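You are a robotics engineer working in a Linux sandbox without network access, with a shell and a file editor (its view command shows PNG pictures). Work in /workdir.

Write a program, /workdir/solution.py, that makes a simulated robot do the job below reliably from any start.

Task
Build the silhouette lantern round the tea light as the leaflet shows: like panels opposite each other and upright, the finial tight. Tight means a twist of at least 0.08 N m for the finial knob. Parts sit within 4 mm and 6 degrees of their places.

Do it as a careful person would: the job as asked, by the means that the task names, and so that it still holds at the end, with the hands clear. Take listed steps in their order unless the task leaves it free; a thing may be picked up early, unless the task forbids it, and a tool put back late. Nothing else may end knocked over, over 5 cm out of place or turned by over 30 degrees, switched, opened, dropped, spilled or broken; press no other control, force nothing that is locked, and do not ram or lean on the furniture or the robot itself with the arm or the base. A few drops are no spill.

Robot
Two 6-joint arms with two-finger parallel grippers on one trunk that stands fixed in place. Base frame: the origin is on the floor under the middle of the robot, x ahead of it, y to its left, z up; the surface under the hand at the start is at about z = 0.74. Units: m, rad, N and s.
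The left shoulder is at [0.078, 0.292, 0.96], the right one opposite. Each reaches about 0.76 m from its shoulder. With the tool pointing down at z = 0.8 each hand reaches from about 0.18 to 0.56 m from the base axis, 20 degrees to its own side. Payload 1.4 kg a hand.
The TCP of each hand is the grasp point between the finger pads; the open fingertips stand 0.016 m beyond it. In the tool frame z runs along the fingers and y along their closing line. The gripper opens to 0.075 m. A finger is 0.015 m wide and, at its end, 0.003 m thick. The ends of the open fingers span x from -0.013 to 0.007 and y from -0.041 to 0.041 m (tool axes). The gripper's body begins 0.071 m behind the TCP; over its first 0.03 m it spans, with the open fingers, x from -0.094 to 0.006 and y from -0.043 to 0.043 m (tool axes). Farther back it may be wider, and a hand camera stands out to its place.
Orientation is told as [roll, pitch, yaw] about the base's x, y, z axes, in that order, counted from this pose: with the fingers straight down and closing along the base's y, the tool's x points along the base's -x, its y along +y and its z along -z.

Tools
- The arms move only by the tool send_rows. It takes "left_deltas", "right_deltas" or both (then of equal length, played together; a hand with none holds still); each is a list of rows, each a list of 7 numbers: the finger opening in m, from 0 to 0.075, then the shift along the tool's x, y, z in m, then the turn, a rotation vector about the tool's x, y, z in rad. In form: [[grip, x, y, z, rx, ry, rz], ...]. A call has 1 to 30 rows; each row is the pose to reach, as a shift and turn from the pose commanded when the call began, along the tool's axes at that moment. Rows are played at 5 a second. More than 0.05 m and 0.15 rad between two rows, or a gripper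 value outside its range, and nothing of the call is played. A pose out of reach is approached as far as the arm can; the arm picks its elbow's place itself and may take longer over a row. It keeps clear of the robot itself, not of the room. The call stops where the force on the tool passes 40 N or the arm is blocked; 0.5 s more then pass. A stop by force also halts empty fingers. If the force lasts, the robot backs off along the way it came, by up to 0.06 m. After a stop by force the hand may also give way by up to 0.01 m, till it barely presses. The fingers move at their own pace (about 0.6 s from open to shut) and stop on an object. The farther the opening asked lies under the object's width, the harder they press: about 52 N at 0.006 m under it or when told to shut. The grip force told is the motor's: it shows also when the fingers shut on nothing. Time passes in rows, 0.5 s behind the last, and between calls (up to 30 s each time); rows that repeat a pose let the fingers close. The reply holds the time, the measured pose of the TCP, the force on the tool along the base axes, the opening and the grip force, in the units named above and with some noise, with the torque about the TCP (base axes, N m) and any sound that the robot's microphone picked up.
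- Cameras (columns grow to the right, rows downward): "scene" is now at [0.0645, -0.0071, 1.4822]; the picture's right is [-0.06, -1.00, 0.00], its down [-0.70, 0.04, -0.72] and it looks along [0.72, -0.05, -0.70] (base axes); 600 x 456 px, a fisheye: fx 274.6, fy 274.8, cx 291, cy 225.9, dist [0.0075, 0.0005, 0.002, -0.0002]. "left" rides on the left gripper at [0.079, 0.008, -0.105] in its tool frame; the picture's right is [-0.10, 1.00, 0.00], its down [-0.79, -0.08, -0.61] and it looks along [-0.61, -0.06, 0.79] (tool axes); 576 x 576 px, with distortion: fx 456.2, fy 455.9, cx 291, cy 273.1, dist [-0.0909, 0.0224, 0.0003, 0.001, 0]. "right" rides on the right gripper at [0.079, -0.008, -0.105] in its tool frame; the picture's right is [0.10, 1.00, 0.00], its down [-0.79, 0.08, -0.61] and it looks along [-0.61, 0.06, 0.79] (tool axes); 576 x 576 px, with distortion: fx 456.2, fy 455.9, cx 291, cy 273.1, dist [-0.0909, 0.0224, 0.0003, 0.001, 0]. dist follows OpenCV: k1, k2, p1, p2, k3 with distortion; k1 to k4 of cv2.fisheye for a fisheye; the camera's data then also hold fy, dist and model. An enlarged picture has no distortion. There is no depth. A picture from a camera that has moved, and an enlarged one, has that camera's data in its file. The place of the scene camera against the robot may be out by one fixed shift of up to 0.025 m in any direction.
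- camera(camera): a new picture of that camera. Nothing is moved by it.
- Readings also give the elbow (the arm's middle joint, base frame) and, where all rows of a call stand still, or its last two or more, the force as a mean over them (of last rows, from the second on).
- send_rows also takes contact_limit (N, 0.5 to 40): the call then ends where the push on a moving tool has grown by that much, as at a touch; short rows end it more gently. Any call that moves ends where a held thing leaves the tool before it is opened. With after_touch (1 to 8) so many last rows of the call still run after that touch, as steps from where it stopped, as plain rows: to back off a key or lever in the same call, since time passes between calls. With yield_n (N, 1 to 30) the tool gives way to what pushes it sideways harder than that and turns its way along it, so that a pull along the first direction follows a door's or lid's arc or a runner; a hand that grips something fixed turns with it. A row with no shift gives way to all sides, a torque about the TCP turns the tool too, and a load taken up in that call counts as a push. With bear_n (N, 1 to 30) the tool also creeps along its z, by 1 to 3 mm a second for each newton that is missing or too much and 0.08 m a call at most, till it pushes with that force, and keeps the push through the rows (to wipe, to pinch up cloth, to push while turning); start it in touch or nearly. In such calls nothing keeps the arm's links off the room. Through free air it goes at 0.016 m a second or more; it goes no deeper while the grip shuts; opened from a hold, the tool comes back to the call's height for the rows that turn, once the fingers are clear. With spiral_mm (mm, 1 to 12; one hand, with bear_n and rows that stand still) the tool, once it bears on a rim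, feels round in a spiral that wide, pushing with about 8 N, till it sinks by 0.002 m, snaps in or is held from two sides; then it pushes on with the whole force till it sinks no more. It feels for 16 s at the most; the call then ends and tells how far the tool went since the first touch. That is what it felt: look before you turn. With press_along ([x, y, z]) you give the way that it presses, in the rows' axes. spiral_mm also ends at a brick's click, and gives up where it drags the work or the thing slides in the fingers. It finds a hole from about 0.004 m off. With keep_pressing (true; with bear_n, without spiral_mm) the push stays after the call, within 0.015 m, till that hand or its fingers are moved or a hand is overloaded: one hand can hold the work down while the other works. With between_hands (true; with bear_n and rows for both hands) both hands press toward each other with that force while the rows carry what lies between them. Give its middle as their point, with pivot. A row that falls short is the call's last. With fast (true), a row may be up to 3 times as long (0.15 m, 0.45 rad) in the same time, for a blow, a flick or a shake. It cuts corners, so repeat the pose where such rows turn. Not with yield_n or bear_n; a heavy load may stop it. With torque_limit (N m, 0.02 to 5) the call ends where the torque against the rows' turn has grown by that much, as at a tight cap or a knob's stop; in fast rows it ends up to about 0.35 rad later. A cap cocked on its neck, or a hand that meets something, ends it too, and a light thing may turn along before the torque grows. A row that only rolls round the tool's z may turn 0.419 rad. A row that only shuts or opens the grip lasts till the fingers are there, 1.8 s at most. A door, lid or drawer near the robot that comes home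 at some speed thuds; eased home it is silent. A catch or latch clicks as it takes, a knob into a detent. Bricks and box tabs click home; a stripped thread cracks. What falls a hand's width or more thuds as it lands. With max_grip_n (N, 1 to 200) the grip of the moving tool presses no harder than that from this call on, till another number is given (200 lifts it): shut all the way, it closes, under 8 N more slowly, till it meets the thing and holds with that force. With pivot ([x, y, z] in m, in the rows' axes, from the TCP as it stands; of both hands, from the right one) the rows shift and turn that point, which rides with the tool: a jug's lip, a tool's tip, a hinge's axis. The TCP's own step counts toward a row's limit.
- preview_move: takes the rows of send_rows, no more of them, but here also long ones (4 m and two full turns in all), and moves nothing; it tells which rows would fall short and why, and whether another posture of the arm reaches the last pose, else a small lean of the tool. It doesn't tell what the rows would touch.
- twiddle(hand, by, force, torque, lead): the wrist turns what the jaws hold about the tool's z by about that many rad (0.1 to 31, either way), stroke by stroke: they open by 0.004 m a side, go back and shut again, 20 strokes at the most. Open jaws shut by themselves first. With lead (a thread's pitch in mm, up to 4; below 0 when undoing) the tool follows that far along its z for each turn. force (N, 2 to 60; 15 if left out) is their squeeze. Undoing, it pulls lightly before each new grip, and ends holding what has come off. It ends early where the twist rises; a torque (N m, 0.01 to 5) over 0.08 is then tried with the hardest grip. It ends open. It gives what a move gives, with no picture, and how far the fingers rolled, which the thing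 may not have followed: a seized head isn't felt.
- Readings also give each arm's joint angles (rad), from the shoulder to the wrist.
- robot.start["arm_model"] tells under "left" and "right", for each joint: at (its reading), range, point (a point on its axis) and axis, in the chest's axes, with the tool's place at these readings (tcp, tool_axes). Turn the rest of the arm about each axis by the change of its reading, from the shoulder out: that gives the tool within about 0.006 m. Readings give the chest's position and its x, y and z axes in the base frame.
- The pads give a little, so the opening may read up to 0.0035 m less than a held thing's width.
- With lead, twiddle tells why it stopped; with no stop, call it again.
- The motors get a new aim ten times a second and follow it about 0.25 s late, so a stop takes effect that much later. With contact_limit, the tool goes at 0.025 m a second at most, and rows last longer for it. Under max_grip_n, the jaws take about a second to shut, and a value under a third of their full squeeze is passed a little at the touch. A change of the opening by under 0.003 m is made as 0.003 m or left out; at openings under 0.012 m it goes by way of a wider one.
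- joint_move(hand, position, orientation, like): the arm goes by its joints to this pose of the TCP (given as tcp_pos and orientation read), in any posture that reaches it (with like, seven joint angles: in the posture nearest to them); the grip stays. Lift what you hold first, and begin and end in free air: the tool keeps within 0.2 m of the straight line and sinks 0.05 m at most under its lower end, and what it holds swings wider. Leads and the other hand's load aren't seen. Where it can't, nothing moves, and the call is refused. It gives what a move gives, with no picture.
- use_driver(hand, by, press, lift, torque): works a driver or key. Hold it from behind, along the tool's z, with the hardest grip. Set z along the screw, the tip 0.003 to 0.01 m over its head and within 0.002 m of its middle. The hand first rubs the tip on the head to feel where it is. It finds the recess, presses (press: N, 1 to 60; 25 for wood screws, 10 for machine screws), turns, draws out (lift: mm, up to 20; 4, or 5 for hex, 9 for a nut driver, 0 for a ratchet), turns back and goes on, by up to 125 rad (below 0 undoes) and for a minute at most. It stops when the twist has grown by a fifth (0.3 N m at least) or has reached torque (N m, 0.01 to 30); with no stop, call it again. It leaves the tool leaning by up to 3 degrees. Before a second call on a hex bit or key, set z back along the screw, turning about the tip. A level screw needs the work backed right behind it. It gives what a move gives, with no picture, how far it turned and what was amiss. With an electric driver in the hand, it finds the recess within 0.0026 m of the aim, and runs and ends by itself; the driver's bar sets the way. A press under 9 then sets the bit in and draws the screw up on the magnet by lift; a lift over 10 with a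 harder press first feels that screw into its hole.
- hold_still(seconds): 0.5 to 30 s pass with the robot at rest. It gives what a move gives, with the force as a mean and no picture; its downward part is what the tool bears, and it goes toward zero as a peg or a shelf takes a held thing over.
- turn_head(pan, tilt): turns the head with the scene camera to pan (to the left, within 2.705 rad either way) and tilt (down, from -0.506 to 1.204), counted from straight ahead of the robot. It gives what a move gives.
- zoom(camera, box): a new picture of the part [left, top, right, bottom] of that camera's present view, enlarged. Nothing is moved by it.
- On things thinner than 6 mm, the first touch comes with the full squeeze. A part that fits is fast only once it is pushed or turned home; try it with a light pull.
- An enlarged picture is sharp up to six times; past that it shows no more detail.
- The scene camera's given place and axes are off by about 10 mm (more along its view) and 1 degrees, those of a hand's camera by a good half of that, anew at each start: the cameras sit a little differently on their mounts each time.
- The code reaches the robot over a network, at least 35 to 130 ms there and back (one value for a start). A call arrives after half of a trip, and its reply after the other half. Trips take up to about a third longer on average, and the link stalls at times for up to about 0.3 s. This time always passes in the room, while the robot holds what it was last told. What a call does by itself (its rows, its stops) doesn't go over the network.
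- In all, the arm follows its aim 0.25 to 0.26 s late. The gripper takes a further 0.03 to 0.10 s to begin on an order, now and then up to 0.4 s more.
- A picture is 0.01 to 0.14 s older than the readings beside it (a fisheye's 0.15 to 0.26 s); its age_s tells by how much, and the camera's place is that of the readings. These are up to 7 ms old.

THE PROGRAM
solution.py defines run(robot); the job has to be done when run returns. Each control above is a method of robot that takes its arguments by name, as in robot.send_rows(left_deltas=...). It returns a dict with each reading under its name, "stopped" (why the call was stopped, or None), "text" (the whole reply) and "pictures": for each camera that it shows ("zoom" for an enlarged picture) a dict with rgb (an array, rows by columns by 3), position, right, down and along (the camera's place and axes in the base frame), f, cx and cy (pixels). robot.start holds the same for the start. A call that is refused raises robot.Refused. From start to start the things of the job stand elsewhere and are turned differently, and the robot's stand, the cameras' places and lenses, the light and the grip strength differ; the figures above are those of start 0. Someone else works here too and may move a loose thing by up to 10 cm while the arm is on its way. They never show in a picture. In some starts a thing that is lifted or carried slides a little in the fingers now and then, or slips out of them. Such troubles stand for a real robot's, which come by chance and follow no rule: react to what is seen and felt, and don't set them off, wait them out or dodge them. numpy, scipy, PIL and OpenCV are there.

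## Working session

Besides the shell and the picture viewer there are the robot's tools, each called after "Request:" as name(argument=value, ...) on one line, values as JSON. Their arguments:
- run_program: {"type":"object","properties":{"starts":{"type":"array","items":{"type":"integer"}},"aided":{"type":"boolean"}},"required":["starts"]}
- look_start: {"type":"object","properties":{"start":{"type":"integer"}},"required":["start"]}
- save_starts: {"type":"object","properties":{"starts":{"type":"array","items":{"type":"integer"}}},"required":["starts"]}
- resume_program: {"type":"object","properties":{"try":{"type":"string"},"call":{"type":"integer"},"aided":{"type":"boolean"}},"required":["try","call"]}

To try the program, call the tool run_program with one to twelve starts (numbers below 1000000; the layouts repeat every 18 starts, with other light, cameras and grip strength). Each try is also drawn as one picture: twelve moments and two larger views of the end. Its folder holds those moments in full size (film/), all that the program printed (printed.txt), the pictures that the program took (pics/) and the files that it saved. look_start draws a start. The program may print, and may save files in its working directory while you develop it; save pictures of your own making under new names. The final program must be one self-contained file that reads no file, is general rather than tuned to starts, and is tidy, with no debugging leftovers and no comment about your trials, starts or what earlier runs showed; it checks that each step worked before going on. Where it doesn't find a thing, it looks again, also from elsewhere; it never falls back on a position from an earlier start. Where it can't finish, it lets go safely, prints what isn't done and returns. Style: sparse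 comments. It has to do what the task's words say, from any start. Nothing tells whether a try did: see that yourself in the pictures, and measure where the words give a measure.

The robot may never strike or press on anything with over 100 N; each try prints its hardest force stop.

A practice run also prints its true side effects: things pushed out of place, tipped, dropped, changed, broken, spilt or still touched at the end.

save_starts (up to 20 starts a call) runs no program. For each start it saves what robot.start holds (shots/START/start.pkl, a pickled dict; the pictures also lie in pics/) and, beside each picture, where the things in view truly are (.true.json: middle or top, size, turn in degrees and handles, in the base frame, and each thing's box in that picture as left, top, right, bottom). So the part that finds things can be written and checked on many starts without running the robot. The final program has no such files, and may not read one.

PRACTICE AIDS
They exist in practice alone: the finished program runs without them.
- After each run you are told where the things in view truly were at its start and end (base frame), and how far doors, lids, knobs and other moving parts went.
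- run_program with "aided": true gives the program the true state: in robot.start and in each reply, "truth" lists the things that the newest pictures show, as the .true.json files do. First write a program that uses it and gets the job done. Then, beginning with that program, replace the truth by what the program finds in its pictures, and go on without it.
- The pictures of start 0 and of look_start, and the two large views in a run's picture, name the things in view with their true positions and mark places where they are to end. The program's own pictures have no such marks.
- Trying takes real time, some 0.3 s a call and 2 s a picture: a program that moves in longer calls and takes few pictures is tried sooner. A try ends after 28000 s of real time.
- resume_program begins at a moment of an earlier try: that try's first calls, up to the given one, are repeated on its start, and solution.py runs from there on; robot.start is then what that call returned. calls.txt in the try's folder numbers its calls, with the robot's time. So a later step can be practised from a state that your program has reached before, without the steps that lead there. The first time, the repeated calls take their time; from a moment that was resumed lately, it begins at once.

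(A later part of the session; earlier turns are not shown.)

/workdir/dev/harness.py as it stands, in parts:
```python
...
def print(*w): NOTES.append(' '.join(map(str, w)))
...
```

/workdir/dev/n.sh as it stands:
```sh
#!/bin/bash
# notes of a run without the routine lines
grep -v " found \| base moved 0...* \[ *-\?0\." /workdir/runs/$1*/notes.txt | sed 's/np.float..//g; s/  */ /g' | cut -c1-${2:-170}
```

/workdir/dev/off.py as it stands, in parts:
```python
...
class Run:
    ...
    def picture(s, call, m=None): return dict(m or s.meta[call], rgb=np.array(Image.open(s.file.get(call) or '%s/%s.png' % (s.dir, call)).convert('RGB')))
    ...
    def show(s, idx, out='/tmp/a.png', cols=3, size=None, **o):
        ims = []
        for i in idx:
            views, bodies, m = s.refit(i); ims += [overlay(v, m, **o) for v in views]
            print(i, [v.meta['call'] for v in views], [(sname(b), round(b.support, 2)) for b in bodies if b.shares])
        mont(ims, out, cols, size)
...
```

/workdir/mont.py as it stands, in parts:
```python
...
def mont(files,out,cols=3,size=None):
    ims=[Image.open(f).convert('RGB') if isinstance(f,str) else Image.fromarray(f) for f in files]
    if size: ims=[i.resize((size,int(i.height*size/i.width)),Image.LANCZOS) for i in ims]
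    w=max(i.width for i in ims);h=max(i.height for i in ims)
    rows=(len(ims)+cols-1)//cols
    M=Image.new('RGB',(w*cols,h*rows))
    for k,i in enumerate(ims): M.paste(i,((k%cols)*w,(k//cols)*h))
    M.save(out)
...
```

```bash
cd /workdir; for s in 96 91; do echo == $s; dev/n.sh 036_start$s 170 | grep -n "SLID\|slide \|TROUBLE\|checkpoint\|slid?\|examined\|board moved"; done
```

```text
== 96
4:## checkpoint 0 call 62 t 162.1
9: 80 f36 slid? strayed 0.63 0.63 [ 0. -0. -0.] [-0.2 0. 0.2 2.6 5.3 -0. ]
12:## checkpoint 1 call 85 t 207.6
15: 96 f40 SLID 0.038 0.0114
16: 98 f40 slide [0.68 0.7 0.69 0.66 0.69 0.75 0.75 0.65]
17: 102 f40 TROUBLE the post hasn't come out of its stand
18: 115 f40 board moved [ 0. -3.2 0. 0. 0. 0.4]
19:## checkpoint 1+ call 115 t 250.8
20: 121 f46 examined post [(0.96), (0.9)] [ 55.9 270.3 -26.6] 1.0
24: 132 f47 slide [0.72 0.69 0.59 0.54 0.57 0.62 0.55 0.51]
26: 138 f52 slid? strayed 0.57 0.8 [-0.21 0.03 -0.01] [ -1.7 0.1 -0.8 -4.5 -14.5 -0. ]
35:## checkpoint 2 call 181 t 384.0
38: 192 f80 SLID 0.028 0.0115
39: 194 f80 slide [0.59 0.68 0.71 0.83 0.8 0.79 0.72 0.69]
40: 198 f80 TROUBLE the post hasn't come out of its stand
41: 212 f80 board moved [ 0. 2.7 0. 0. 0. -0.9]
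42:## checkpoint 2+ call 212 t 427.1
43: 218 f86 examined post [(0.91), (0.66)] [ 56.8 224.4 -26.6] 1.0
47: 227 f87 slide [0.74 0.71 0.63 0.61 0.59 0.61 0.6 0.51]
53:## checkpoint 3 call 250 t 521.8
56: 261 f104 SLID 0.017 0.0114
57: 263 f104 slide [0.65 0.62 0.71 0.74 0.66 0.62 0.61 0.58]
59: 266 f104 TROUBLE the post has slipped out of the fingers
60: 283 f104 board moved [-0.01 0.3 0. 0. 0. 0.19]
61:## checkpoint 3+ call 283 t 572.3
63: 303 f108 examined post [(0.36), (0.87)] [-43.7 -0.1 6.8] -0.0069
70: 322 f110 TROUBLE the post is to be taken anew
71: 336 f110 board moved [ 0.01 -0.05 0. 0. 0. -0.11]
72:## checkpoint 3++ call 336 t 706.3
74: 354 f116 examined post [(0.62), (0.64)] [-153.6 111.9 -22.8] 0.0078
75: 360 f122 examined post [(0.68), (0.66)] [-152.8 110.5 -24.2] -0.012
89: 413 f141 slid? slid 0.74 0.75 [-0.09 0.03 -0.1 ] [-1. -0.1 -0.8 -2.3 23.6 0.1]
92:## checkpoint 4 call 418 t 898.1
95: 430 f145 slide [0.72 0.6 0.52 0.54 0.53 0.51 0.51 0.47]
101:## checkpoint 5 call 457 t 961.9
104: 470 f162 SLID 0.024 0.001
105: 472 f162 slide [0.63 0.71 0.71 0.62 0.59]
107: 479 f168 slid? slid 0.58 0.71 [ 0.8 -0.4 -1.8] [ 0.6 -0.2 -12.8 1.1 -5.5 -10.2]
117:## checkpoint 6 call 525 t 1056.6
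120: 537 f216 SLID 0.015 0.0013
121: 539 f216 slide [0.72 0.75 0.72 0.66 0.67 0.61]
123: 545 f221 slid? slid 0.61 0.68 [0.5 0.14 0. ] [ -0.4 -0.2 -14.8 -2.8 0.1 -3.3]
131:## checkpoint 7 call 576 t 1134.8
134: 585 f246 slide [0.66 0.61 0.6 0.56 0.54]
149:## checkpoint 8 call 649 t 1239.0
152: 660 f313 slide [0.69 0.68 0.62 0.61 0.59 0.57]
== 91
4:## checkpoint 0 call 63 t 165.4
9: 81 f36 slid? strayed 0.7 0.68 [ 0.01 0.01 -0.02] [-1. 0.5 0.7 2.4 10.8 -0. ]
12:## checkpoint 1 call 86 t 211.5
15: 97 f40 SLID 0.038 0.0113
16: 99 f40 slide [0.56 0.74 0.71 0.72 0.72 0.74 0.69 0.63]
18: 112 f48 slid? slid 0.5 0.57 [-1.2 0. 1.7] [-20.8 0.2 -20.6 0.4 162.9 -0. ]
19: 112 f49 slid? strayed 0.5 0.42 [-11. -1.6 -1.9] [-0.7 0.1 1.2 1.7 6. 0. ]
20: 112 f50 slid? slid 0.5 0.73 [ 2. 0.2 -2.1] [-29.5 0.4 -5.9 0.4 355.5 -0.1]
22: 119 f55 slid? slid 0.53 0.74 [-0.55 0.75 0.5 ] [-6. 0.1 -2.3 0. 92.5 -0. ]
23: 119 f56 slid? strayed 0.53 0.7 [ -4.8 2.3 -22.5] [ 0.9 -0. 1. 0.9 16.5 -0. ]
24: 119 f57 slid? slid 0.53 0.74 [-0.74 0.82 0.62] [-5.8 0.1 -2.5 0.2 91.7 -0. ]
26: 126 f62 slid? slid 0.55 0.74 [-0.98 -0.85 -0.43] [ -9.5 0.1 -0. -1.8 148.5 0.1]
27: 126 f63 slid? strayed 0.55 0.58 [-9.5 1. 7.9] [-0.3 -0. 0.2 -0.8 5.5 -0. ]
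28: 126 f64 slid? slid 0.55 0.68 [-0.61 -0.15 0.8 ] [ -8.8 0.1 7.1 -1.4 149. 0.1]
30: 132 f69 slid? slid 0.6 0.65 [-0.28 -0.23 -0.5 ] [-10.3 0.7 4.2 8.5 151.1 -0.6]
31: 132 f70 slid? strayed 0.6 0.67 [-12.2 -1.4 -20.1] [-1.1 0. -0. -1.9 -8.9 0. ]
32: 132 f71 slid? slid 0.6 0.83 [-0.2 1.6 -0. ] [-17.7 1.3 -19.3 12.9 208.7 -1.4]
37: 148 f85 slid? slid 0.68 0.76 [ 0.21 -0.34 -0.28] [-0.1 -0.5 -5. -3.2 -1.6 0. ]
38: 148 f86 slid? slid 0.68 0.76 [ 0.25 -0.33 -0.42] [-0.1 -0.5 -4.9 -2.8 -1.6 0. ]
45:## checkpoint 2 call 183 t 362.0
48: 194 f111 TROUBLE the fingers don't get hold of the post
49: 208 f111 board moved [ 0.34 -0.14 0. 0. 0. -0.36]
50:## checkpoint 2+ call 208 t 400.2
53: 222 f112 SLID 0.028 0.0116
54: 224 f112 slide [0.56 0.62 0.59 0.59 0.64 0.56 0.5 0.48]
55: 228 f112 TROUBLE the post hasn't come out of its stand
56: 241 f112 board moved [-0.02 0.07 0. 0. 0. 0.14]
57:## checkpoint 2++ call 241 t 472.4
58: 247 f117 examined post [(0.97), (0.66)] [ 54.2 224.9 -26.2] 1.0
62: 259 f118 slide [0.76 0.78 0.63 0.58 0.57 0.61 0.57 0.52]
69:## checkpoint 3 call 288 t 581.4
72: 300 f138 SLID 0.017 0.0116
73: 302 f138 slide [0.63 0.64 0.61 0.65 0.62 0.61 0.57 0.54]
75: 310 f143 slid? slid 0.8 0.8 [-0.01 -0.07 -0.05] [ 1.8 -0.1 0.4 -1.4 -22.5 -0. ]
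77: 320 f150 slid? slid 0.78 0.78 [-0.02 -0.01 -0.05] [ 1.3 -0.1 0. -1.4 -12. -0. ]
79: 324 f154 slid? slid 0.77 0.77 [0.05 0.03 0.03] [-1.3 0.2 -0.1 1.8 13.8 -0. ]
82:## checkpoint 4 call 329 t 651.4
85: 337 f158 slide [0.62 0.67 0.63 0.58 0.58 0.57 0.56 0.55]
91:## checkpoint 5 call 362 t 699.8
94: 373 f175 SLID 0.024 0.0014
95: 375 f175 slide [0.68 0.68 0.64 0.58 0.56 0.54]
97: 382 f181 slid? slid 0.65 0.73 [-0.2 -1.5 -1.4] [ 2.1 0.4 -12.7 2.6 -1. 1.5]
105:## checkpoint 6 call 415 t 779.3
108: 426 f209 SLID 0.015 0.0014
109: 428 f209 slide [0.69 0.71 0.68 0.63 0.55 0.54]
111: 434 f214 slid? slid 0.6 0.64 [ 0.19 0.1 -0.4 ] [ 2. 0.3 -13.8 1.9 -11.2 1.8]
114: 445 f224 slid? slid 0.66 0.65 [ 0.01 -0.11 -0.02] [-0.8 -0. 0.3 -0.2 15.6 0.1]
120: 463 f240 slid? slid 0.63 0.65 [ 0.12 -0.04 0.22] [ 3.4 0.1 -0. 0.2 -23.3 -1.8]
122:## checkpoint 7 call 468 t 858.8
125: 476 f244 slide [0.7 0.66 0.57 0.56 0.57]
135:## checkpoint 8 call 517 t 935.7
138: 526 f286 slide [0.7 0.68 0.64 0.58 0.57 0.52]
139: 529 f291 slid? slid 0.65 0.7 [-1.1 -0.6 -1. ] [ 1.5 0.2 -5.4 -3.9 -0.3 1.5]
145: 549 f312 slid? strayed 0.71 0.72 [-0.09 0.06 0.05] [ 0. 0. 0.1 0.3 -4.2 0. ]
```

```bash
cd /workdir && cat > /tmp/t.py <<'EOF'
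from dev.off import *
ims=[]
for name,calls in (('036_start96',(98,132,194,263,472,539)),('036_start91',(99,224,259,302,375,428))):
    r=Run(name)
    for c in calls: ims.append((255*(r.picture(c)['rgb']/255)**.6).astype(np.uint8))
mont(ims,'/tmp/a.png',6,300)
EOF
PYTHONPATH=/workdir OMP_NUM_THREADS=1 python3 /tmp/t.py; dev/n.sh 036_start96 260 | sed -n 53,60p;  dev/n.sh 036_start91 200 | sed -n 45,48p
```

```text
## checkpoint 3 call 250 t 521.8
 253 f104 spot post 0.56 [ 1.3 0.6 0.4 1.6 13.6 -0. ]
 257 f104 take left 10.0 [ 0.35 0.27 0.49 -0.87 0.22 -0.1 ] 0.0112
 261 f104 SLID 0.017 0.0114
 263 f104 slide [0.65 0.62 0.71 0.74 0.66 0.62 0.61 0.58]
 [call 266 send_rows] stopped in row 16 (left hand): the held thing left the tool; the commanded pose is now the measured one | heard: thud / stopped in row 16 (left hand): the held thing left the tool; the commanded pose is now the measured one
 266 f104 TROUBLE the post has slipped out of the fingers
 283 f104 board moved [-0.01 0.3 0. 0. 0. 0.19]
## checkpoint 2 call 183 t 362.0
 186 f111 spot post 0.81 [-2.3 6.1 -0.3 14.7 -1.1 -0.3]
 192 f111 take left 10.0 [ -2.2 0.5 40.2 -30. -45.3 -3.5] 0.0297
 194 f111 TROUBLE the fingers don't get hold of the post
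```

View /tmp/a.png

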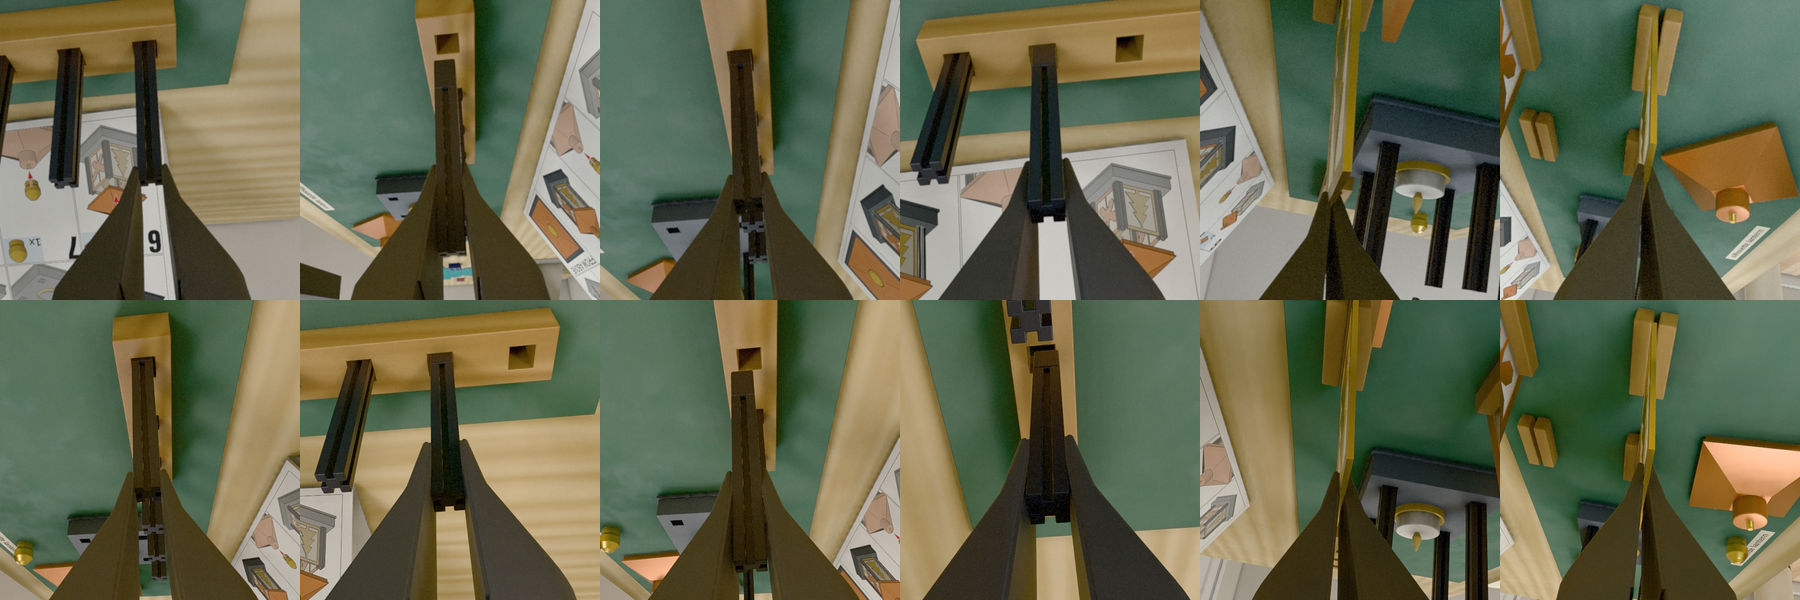

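```bash
cd /workdir && cat dev/tr.py; PYTHONPATH=/workdir OMP_NUM_THREADS=1 python3 dev/tr.py 036_start91 left 184 195; cat > /tmp/t.py <<'EOF'
from dev.off import *
r=Run('036_start91')
r.show([110,111],'/tmp/a.png',cols=2,size=600)
EOF
PYTHONPATH=/workdir OMP_NUM_THREADS=1 python3 /tmp/t.py; dev/n.sh 036_start91 200 | sed -n 49,54p
```

```text
from dev.off import *
np.set_printoptions(precision=3,suppress=True,linewidth=200)
pat,name,a0,a1=sys.argv[1],sys.argv[2],int(sys.argv[3]),int(sys.argv[4])
r=Run(pat); job=job_at(r,a0); a=job.arms[name=='right']
n=int([l for l in open(r.dir + '/notes.txt') if l.startswith('calls')][0].split()[1]); off=len(r.log)-1-n
for c in range(a0,a1+1):
    e=r.log[c+off]
    if name+'_tcp_pos' in e[2] and e[0]!='zoom':
        a.note(e[2]); T=a.hand.T
        print(c,e[0][:4],len(e[1].get(name+'_deltas',[])),T[:3,3],'z',T[:3,2],'F',np.array(e[2][name+'_wrist_force']),'M',np.array(e[2][name+'_moment']),e[2][name+'_gripper_width'],e[2][name+'_grasp_force'],e[2]['stopped'])
    else: print(c,e[0],e[1].get('camera'))
184 send 1 [0.445 0.003 0.903] z [ 0.884 -0.024 -0.468] F [ 0.5 -0.2 -2.1] M [ 0.04 -0.09  0.02] 0.0302 0.1 None
185 send 21 [0.479 0.255 0.874] z [-0.036  0.155 -0.987] F [-5.7  0.7 -0.4] M [ 0.06 -0.03  0.  ] 0.0302 0.1 None
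186 zoom left
187 send 4 [0.468 0.256 0.878] z [-0.039  0.209 -0.977] F [ 4.8 -0.6  0.4] M [-0.06 -0.06 -0.03] 0.0302 0.0 None
188 send 3 [0.475 0.25  0.872] z [-0.038  0.177 -0.984] F [-7.3  0.1 -0.8] M [0.04 0.06 0.03] 0.0302 0.0 None
189 send 4 [0.469 0.255 0.878] z [-0.037  0.206 -0.978] F [ 6.5 -0.6 -0.2] M [-0.05 -0.05 -0.09] 0.0302 0.0 None
190 send 9 [0.475 0.246 0.866] z [ 0.003  0.149 -0.989] F [-2.4  0.9 25. ] M [ 0.04 -0.27  0.11] 0.0297 0.0 None
191 send 8 [0.474 0.246 0.865] z [ 0.008  0.151 -0.989] F [-3.5  1.  26.9] M [-0.11 -0.25 -0.03] 0.0297 0.1 None
192 send 7 [0.475 0.246 0.865] z [ 0.011  0.151 -0.989] F [-6.6  0.7 24.8] M [-0.05 -0.26 -0.08] 0.0297 0.0 None
193 send 1 [0.475 0.246 0.865] z [ 0.011  0.151 -0.989] F [-5.7  1.3 26.1] M [-0.13 -0.28 -0.08] 0.0297 0.0 None
194 send 12 [0.474 0.245 0.92 ] z [ 0.008  0.147 -0.989] F [-0.5 -0.4 -2.2] M [-0.02 -0.08 -0.04] 0.0302 0.1 None
195 send 26 [0.168 0.581 0.996] z [ 0.012 -0.007 -1.   ] F [2.7 4.5 1. ] M [0.06 0.02 0.05] 0.0302 0.0 None
110 [186] [('POST', np.float64(0.81))]
111 [211] [('POST', np.float64(0.84))]
 208 f111 board moved [ 0.34 -0.14 0. 0. 0. -0.36]
## checkpoint 2+ call 208 t 400.2
 211 f112 spot post 0.84 [-4.7 3.2 -0.6 14.8 -0. 0.2]
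 218 f112 take left 10.0 [-4.1 -1.8 -4.2 9.3 -8.7 2.1] 0.0116
 222 f112 SLID 0.028 0.0116
 224 f112 slide [0.56 0.62 0.59 0.59 0.64 0.56 0.5 0.48]
```

View /tmp/a.png

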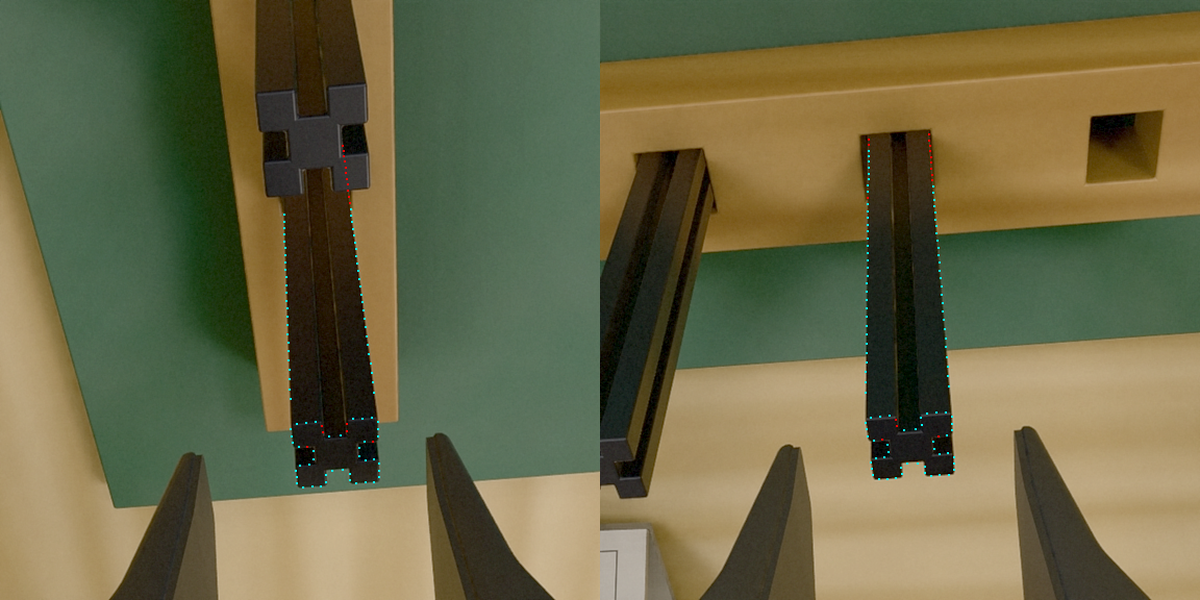

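```bash
cd /workdir && cat > /tmp/t.py <<'EOF'
from dev.off import *
np.set_printoptions(precision=0,suppress=True,linewidth=200)
r=Run('036_start91')
for n,name,loaded,path,q0,m0,sag,drag,aim,q,m,held in r.follows:
    if name=='left' and (n<225) and not loaded and n>85:
        print(n,'L' if held else ' ',len(path),'move',(path[-1]-q0)*1000,'miss',(path[-1]-q)*1000,'sag',sag*1000,'drag',drag*1000)
EOF
PYTHONPATH=/workdir OMP_NUM_THREADS=1 python3 /tmp/t.py | sed 's/\.//g; s/  */ /g'
```

```text
88 17 move [-776 -174 81 89 -345 4] miss [ 5 -0 1 1 -1 7] sag [-1 -2 -3 -2 -0 -1] drag [ 8 23 17 14 14 14]
90 2 move [ 0 7 0 7 10 4] miss [ 0 -6 2 -5 0 1] sag [-0 -2 -2 -2 -0 0] drag [ 8 23 17 14 14 13]
91 8 move [ 0 60 126 -195 0 1] miss [ 0 -4 9 -7 0 3] sag [-0 -3 -2 -3 -0 1] drag [ 8 22 17 14 14 13]
95 6 move [ 0 -48 -78 126 0 0] miss [ 0 -4 -4 4 -0 1] sag [-0 -3 -1 -4 -0 1] drag [ 8 22 18 14 14 13]
98 L 2 move [ 0 -7 -17 24 0 0] miss [ 0 -8 -1 0 -0 1] sag [-0 -4 -1 -4 -0 1] drag [ 8 22 18 15 14 13]
101 L 25 move [ 833 194 -310 -196 822 2313] miss [ -8 33 5 -30 22 3] sag [-0 -6 -2 -3 -0 1] drag [ 8 23 18 15 14 13]
106 L 5 move [ -9 11 105 -122 19 3] miss [ -5 34 29 30 -50 3] sag [-2 -4 -1 -5 1 1] drag [ 7 24 19 16 13 13]
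107 L 5 move [ -5 34 29 30 -50 3] miss [ -5 38 20 37 -49 4] sag [-3 -3 1 -3 -0 1] drag [ 7 25 20 15 12 13]
108 L 5 move [ -5 38 20 37 -49 4] miss [ -4 38 21 36 -48 4] sag [-4 -1 2 -2 -2 1] drag [ 8 26 21 16 13 13]
109 L 5 move [ -4 38 21 36 -48 4] miss [ -4 36 25 33 -49 1] sag [-5 0 4 -0 -3 2] drag [ 8 27 22 17 14 14]
110 L 5 move [ -4 36 25 33 -49 1] miss [ -1 38 20 38 -47 2] sag [-5 2 6 1 -5 2] drag [ 9 28 23 18 15 14]
113 L 6 move [ 91 -166 466 -486 180 -91] miss [ -7 34 2 -10 -16 9] sag [-6 4 7 3 -7 2] drag [ 9 29 24 19 16 14]
114 L 4 move [ -7 34 2 -10 -16 9] miss [ -2 25 0 22 -21 6] sag [-7 5 8 1 -8 4] drag [ 8 28 24 20 15 13]
115 L 3 move [ -2 25 0 22 -21 6] miss [ -2 23 4 19 -21 7] sag [ -7 7 8 3 -10 5] drag [ 8 29 24 19 16 14]
116 L 3 move [ -2 23 4 19 -21 7] miss [ -1 23 4 19 -18 8] sag [ -7 8 8 5 -11 6] drag [ 8 30 24 20 17 15]
117 L 3 move [ -1 23 4 19 -18 8] miss [ -1 24 2 21 -20 5] sag [ -7 10 8 6 -13 8] drag [ 8 31 24 21 18 16]
120 L 3 move [ 29 -8 139 -205 60 -61] miss [ -4 28 1 -0 -28 6] sag [ -7 12 9 8 -15 9] drag [ 8 32 25 22 19 16]
121 L 3 move [ -4 28 1 -0 -28 6] miss [ -3 22 -3 22 -26 3] sag [ -8 13 9 8 -16 10] drag [ 8 31 25 22 18 15]
122 L 3 move [ -3 22 -3 22 -26 3] miss [ 1 14 13 16 -26 3] sag [ -9 15 9 8 -18 11] drag [ 8 32 25 22 19 16]
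123 L 3 move [ 1 14 13 16 -26 3] miss [ 1 13 12 18 -30 3] sag [ -8 16 9 9 -19 11] drag [ 8 33 25 23 20 16]
124 L 3 move [ 1 13 12 18 -30 3] miss [ 1 13 8 24 -32 3] sag [ -8 18 11 11 -21 12] drag [ 8 34 26 24 21 17]
143 L 3 move [ -0 -44 -9 54 -0 -0] miss [ 4 -22 -1 -17 17 1] sag [ -8 20 12 12 -23 12] drag [ 8 35 27 25 22 17]
144 L 3 move [-27 -58 -33 117 -46 43] miss [ 14 -24 -9 -6 37 -24] sag [ -8 18 12 11 -23 12] drag [ 8 36 27 24 22 17]
149 L 2 move [ 10 -3 -4 -21 29 -17] miss [ 10 0 3 -29 30 -3] sag [ -7 16 10 10 -21 10] drag [ 7 36 28 23 21 16]
150 L 2 move [ 10 0 3 -29 30 -3] miss [ 5 -2 -23 11 22 -2] sag [ -5 16 11 8 -19 10] drag [ 8 36 27 24 22 16]
151 L 3 move [ 5 -2 -23 11 22 -2] miss [ 5 -0 -10 -16 23 -5] sag [ -4 16 11 10 -18 9] drag [ 9 36 27 23 23 16]
152 L 2 move [ 5 -0 -10 -16 23 -5] miss [ 5 -1 -8 -15 19 -4] sag [ -3 16 9 8 -16 9] drag [ 9 36 28 22 24 16]
153 L 2 move [ 5 -1 -8 -15 19 -4] miss [ 3 -3 -2 -17 13 -6] sag [ -2 16 8 6 -15 8] drag [10 36 29 23 25 17]
156 L 2 move [ -0 -8 -11 16 5 6] miss [-0 -6 -5 -7 6 -4] sag [ -2 16 7 5 -13 7] drag [10 36 30 24 26 17]
157 L 2 move [-0 -6 -5 -7 6 -4] miss [-0 -5 2 -9 5 -0] sag [ -2 15 6 3 -12 6] drag [10 37 30 23 27 17]
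158 L 2 move [-0 -5 2 -9 5 -0] miss [ -0 -4 -21 16 6 -2] sag [ -2 14 7 2 -11 6] drag [10 38 30 24 27 17]
159 L 2 move [ -0 -4 -21 16 6 -2] miss [ -0 -5 2 -24 5 -2] sag [ -2 13 7 3 -10 6] drag [10 38 30 23 28 17]
160 L 2 move [ -0 -5 2 -24 5 -2] miss [ -0 0 -20 7 4 -3] sag [-2 13 7 2 -9 6] drag [10 39 30 22 28 17]
163 L 2 move [ -2 -4 -21 19 0 -2] miss [ 3 -5 -2 -13 10 1] sag [-2 13 7 3 -8 6] drag [10 39 30 21 29 17]
164 L 2 move [ 3 -5 -2 -13 10 1] miss [ 2 -4 3 -19 7 -17] sag [-2 12 7 1 -8 6] drag [10 39 30 20 29 17]
165 L 2 move [ 2 -4 3 -19 7 -17] miss [ 1 -4 -13 -1 2 -13] sag [-2 11 7 -0 -6 6] drag [10 40 30 21 30 17]
166 L 2 move [ 1 -4 -13 -1 2 -13] miss [ 1 -2 -3 -1 3 1] sag [-2 10 5 -0 -6 5] drag [10 40 29 21 30 18]
181 7 move [ -0 -90 -53 143 -0 -0] miss [-0 1 8 -8 -2 -1] sag [-2 10 5 -0 -6 5] drag [10 40 29 21 30 18]
185 19 move [-789 207 -563 1240 -541 1118] miss [ 4 -32 8 -11 21 -12] sag [-2 10 6 -2 -6 5] drag [10 40 28 20 30 18]
187 3 move [ 21 -35 18 5 41 11] miss [ -0 4 -22 -4 -11 -6] sag [-1 8 8 -3 -5 3] drag [10 39 27 19 29 17]
188 2 move [ -0 4 -22 -4 -11 -6] miss [ -0 -29 3 7 21 6] sag [-1 9 6 -4 -6 2] drag [10 38 27 19 28 16]
189 3 move [ -0 -29 3 7 21 6] miss [ -0 4 -23 -0 -9 -4] sag [-1 8 7 -3 -5 3] drag [10 37 26 18 27 15]
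190 8 move [ -0 70 101 -190 -9 -4] miss [ -0 70 48 -92 46 11] sag [-1 8 5 -3 -6 3] drag [10 37 25 18 26 15]
191 7 move [ -0 70 48 -92 46 11] miss [ -0 77 33 -79 43 9] sag [-1 10 7 -4 -5 4] drag [10 38 26 19 25 14]
192 6 move [ -0 77 33 -79 43 9] miss [ -0 78 32 -76 43 8] sag [-1 12 9 -6 -3 6] drag [10 39 27 20 26 15]
194 9 move [ -0 -41 -162 203 -0 -0] miss [-0 -0 -6 3 4 2] sag [-1 13 10 -8 -1 7] drag [10 40 28 21 27 16]
195 25 move [-1256 -287 115 177 -128 -1822] miss [ 2 -0 -20 -7 14 -9] sag [-1 13 9 -7 -1 7] drag [10 40 29 21 27 16]
210 25 move [1283 348 -73 -459 28 279] miss [ -1 -29 -4 13 -12 -11] sag [-1 13 7 -8 0 6] drag [ 9 40 28 20 26 17]
212 3 move [ 1 -47 28 1 2 -12] miss [ 1 1 -23 6 -7 -0] sag [-1 11 7 -7 -1 4] drag [ 9 39 28 19 25 16]
213 2 move [ 1 1 -23 6 -7 -0] miss [ 1 -3 5 -2 12 -2] sag [-1 12 5 -7 -1 4] drag [ 9 39 27 19 25 16]
214 9 move [ 1 64 127 -191 12 -2] miss [ 1 -26 -19 10 -5 -2] sag [-1 12 6 -7 0 4] drag [ 9 39 27 19 24 16]
215 3 move [ 1 -26 -19 10 -5 -2] miss [ 1 -4 6 -4 12 1] sag [-1 10 4 -5 -1 4] drag [ 9 38 26 18 24 16]
216 2 move [ 1 -4 6 -4 12 1] miss [ 1 -3 -16 9 -8 -2] sag [-1 9 6 -6 1 4] drag [ 9 38 25 18 23 16]
220 5 move [ -0 -40 -51 91 -0 -0] miss [-0 -3 4 -2 0 1] sag [-1 9 4 -5 -1 4] drag [ 9 39 24 17 22 16]
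223 L 4 move [ -0 -20 -38 58 -0 -0] miss [ -0 -10 1 3 -1 -0] sag [-1 8 5 -5 -1 4] drag [ 9 39 23 16 22 16]
```

```bash
cd /workdir && cat > /tmp/t.py <<'EOF'
from dev.off import *
np.set_printoptions(precision=0,suppress=True,linewidth=200)
M=[];S=[];D=[]
for d in sorted(glob.glob('runs/035_start*'))+sorted(glob.glob('runs/029_start*')):
    if not os.path.exists(d+'/log.pkl'): continue
    r=Run(os.path.basename(d))
    F=[f for f in r.follows if not f[2]]
    m=np.array([np.abs(f[3][-1]-f[9]).max() for f in F])*1000; M+=list(m)
    print(d[5:],len(m),np.percentile(m,[50,80,90,97]),'drag',np.percentile([f[7] for f in F],[3,97],axis=0).ravel()*1000,'sag',np.percentile([f[6] for f in F],[3,97],axis=0).ravel()*1000)
EOF
PYTHONPATH=/workdir OMP_NUM_THREADS=1 python3 /tmp/t.py | sed 's/\.//g; s/  */ /g'
```

```text
035_start90 195 [ 7 11 14 20] drag [ 8 21 14 12 11 12 10 27 18 19 17 18] sag [-1 -8 -6 -5 -6 -2 2 -0 1 2 3 4]
035_start91 255 [ 7 11 15 25] drag [ 7 19 15 13 11 13 9 27 22 19 18 19] sag [-2 -9 -6 -7 -5 -3 2 4 2 2 6 3]
035_start92 225 [ 9 15 19 23] drag [ 6 23 16 12 11 12 9 32 24 21 18 16] sag [ -2 -11 -19 -7 -7 -3 2 1 2 6 6 4]
035_start93 183 [ 7 10 12 17] drag [ 6 20 15 14 11 12 9 29 19 18 19 16] sag [-1 -9 -6 -4 -5 -2 2 0 0 2 4 3]
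035_start94 197 [ 6 10 13 18] drag [ 6 18 15 13 11 12 9 27 21 18 18 17] sag [ -2 -11 -7 -7 -4 -3 1 1 0 1 3 3]
035_start95 186 [ 7 11 14 18] drag [ 8 18 14 11 11 12 10 28 19 19 18 17] sag [ -2 -16 -7 -6 -5 -2 1 0 4 2 3 2]
035_start97 210 [ 8 12 16 22] drag [ 5 19 14 12 11 12 9 26 22 19 17 17] sag [ -1 -5 -14 -8 -3 -3 2 3 -1 4 4 2]
035_start98 197 [ 7 11 14 20] drag [ 7 19 12 9 11 13 9 30 19 15 17 18] sag [ -2 -13 -10 -4 -3 -3 1 1 1 3 3 1]
035_start99 251 [ 6 9 12 16] drag [ 7 20 15 12 11 13 9 27 20 20 19 18] sag [ -3 -10 -8 -7 -3 -4 2 -1 0 3 2 4]
029_start76 167 [ 6 10 14 17] drag [ 5 17 15 13 11 12 9 30 21 19 19 17] sag [-1 -6 -8 -5 -3 -2 3 1 -1 1 2 3]
029_start83 210 [ 7 11 14 19] drag [ 6 22 14 14 11 10 9 32 20 20 17 16] sag [ -1 -14 -11 -10 -3 -2 2 1 -2 4 2 3]
029_start84 185 [ 7 11 14 19] drag [ 5 22 16 12 11 13 8 30 20 24 19 18] sag [ -2 -10 -5 -9 -4 -3 1 -1 5 1 5 3]
029_start85 197 [ 7 11 13 20] drag [ 7 21 13 13 11 12 10 29 19 19 18 16] sag [ -1 -11 -7 -5 -4 -2 2 0 2 3 4 2]
029_start86 192 [ 6 9 12 16] drag [ 6 20 15 12 11 11 9 26 20 16 16 14] sag [-1 -6 -9 -5 -4 -2 2 -0 1 3 3 2]
029_start87 260 [ 6 10 13 18] drag [ 7 17 15 11 11 12 9 30 20 21 18 16] sag [ -3 -13 -9 -8 -3 -4 1 1 -0 2 2 1]
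029_start88 214 [ 7 11 14 19] drag [ 7 20 15 13 11 11 9 34 23 22 22 17] sag [ -3 -11 -19 -5 -5 -5 1 5 -1 13 7 2]
029_start89 188 [ 7 10 13 16] drag [ 7 20 14 11 11 11 9 28 18 18 17 19] sag [-1 -6 -7 -4 -3 -2 2 1 -1 1 4 3]
```

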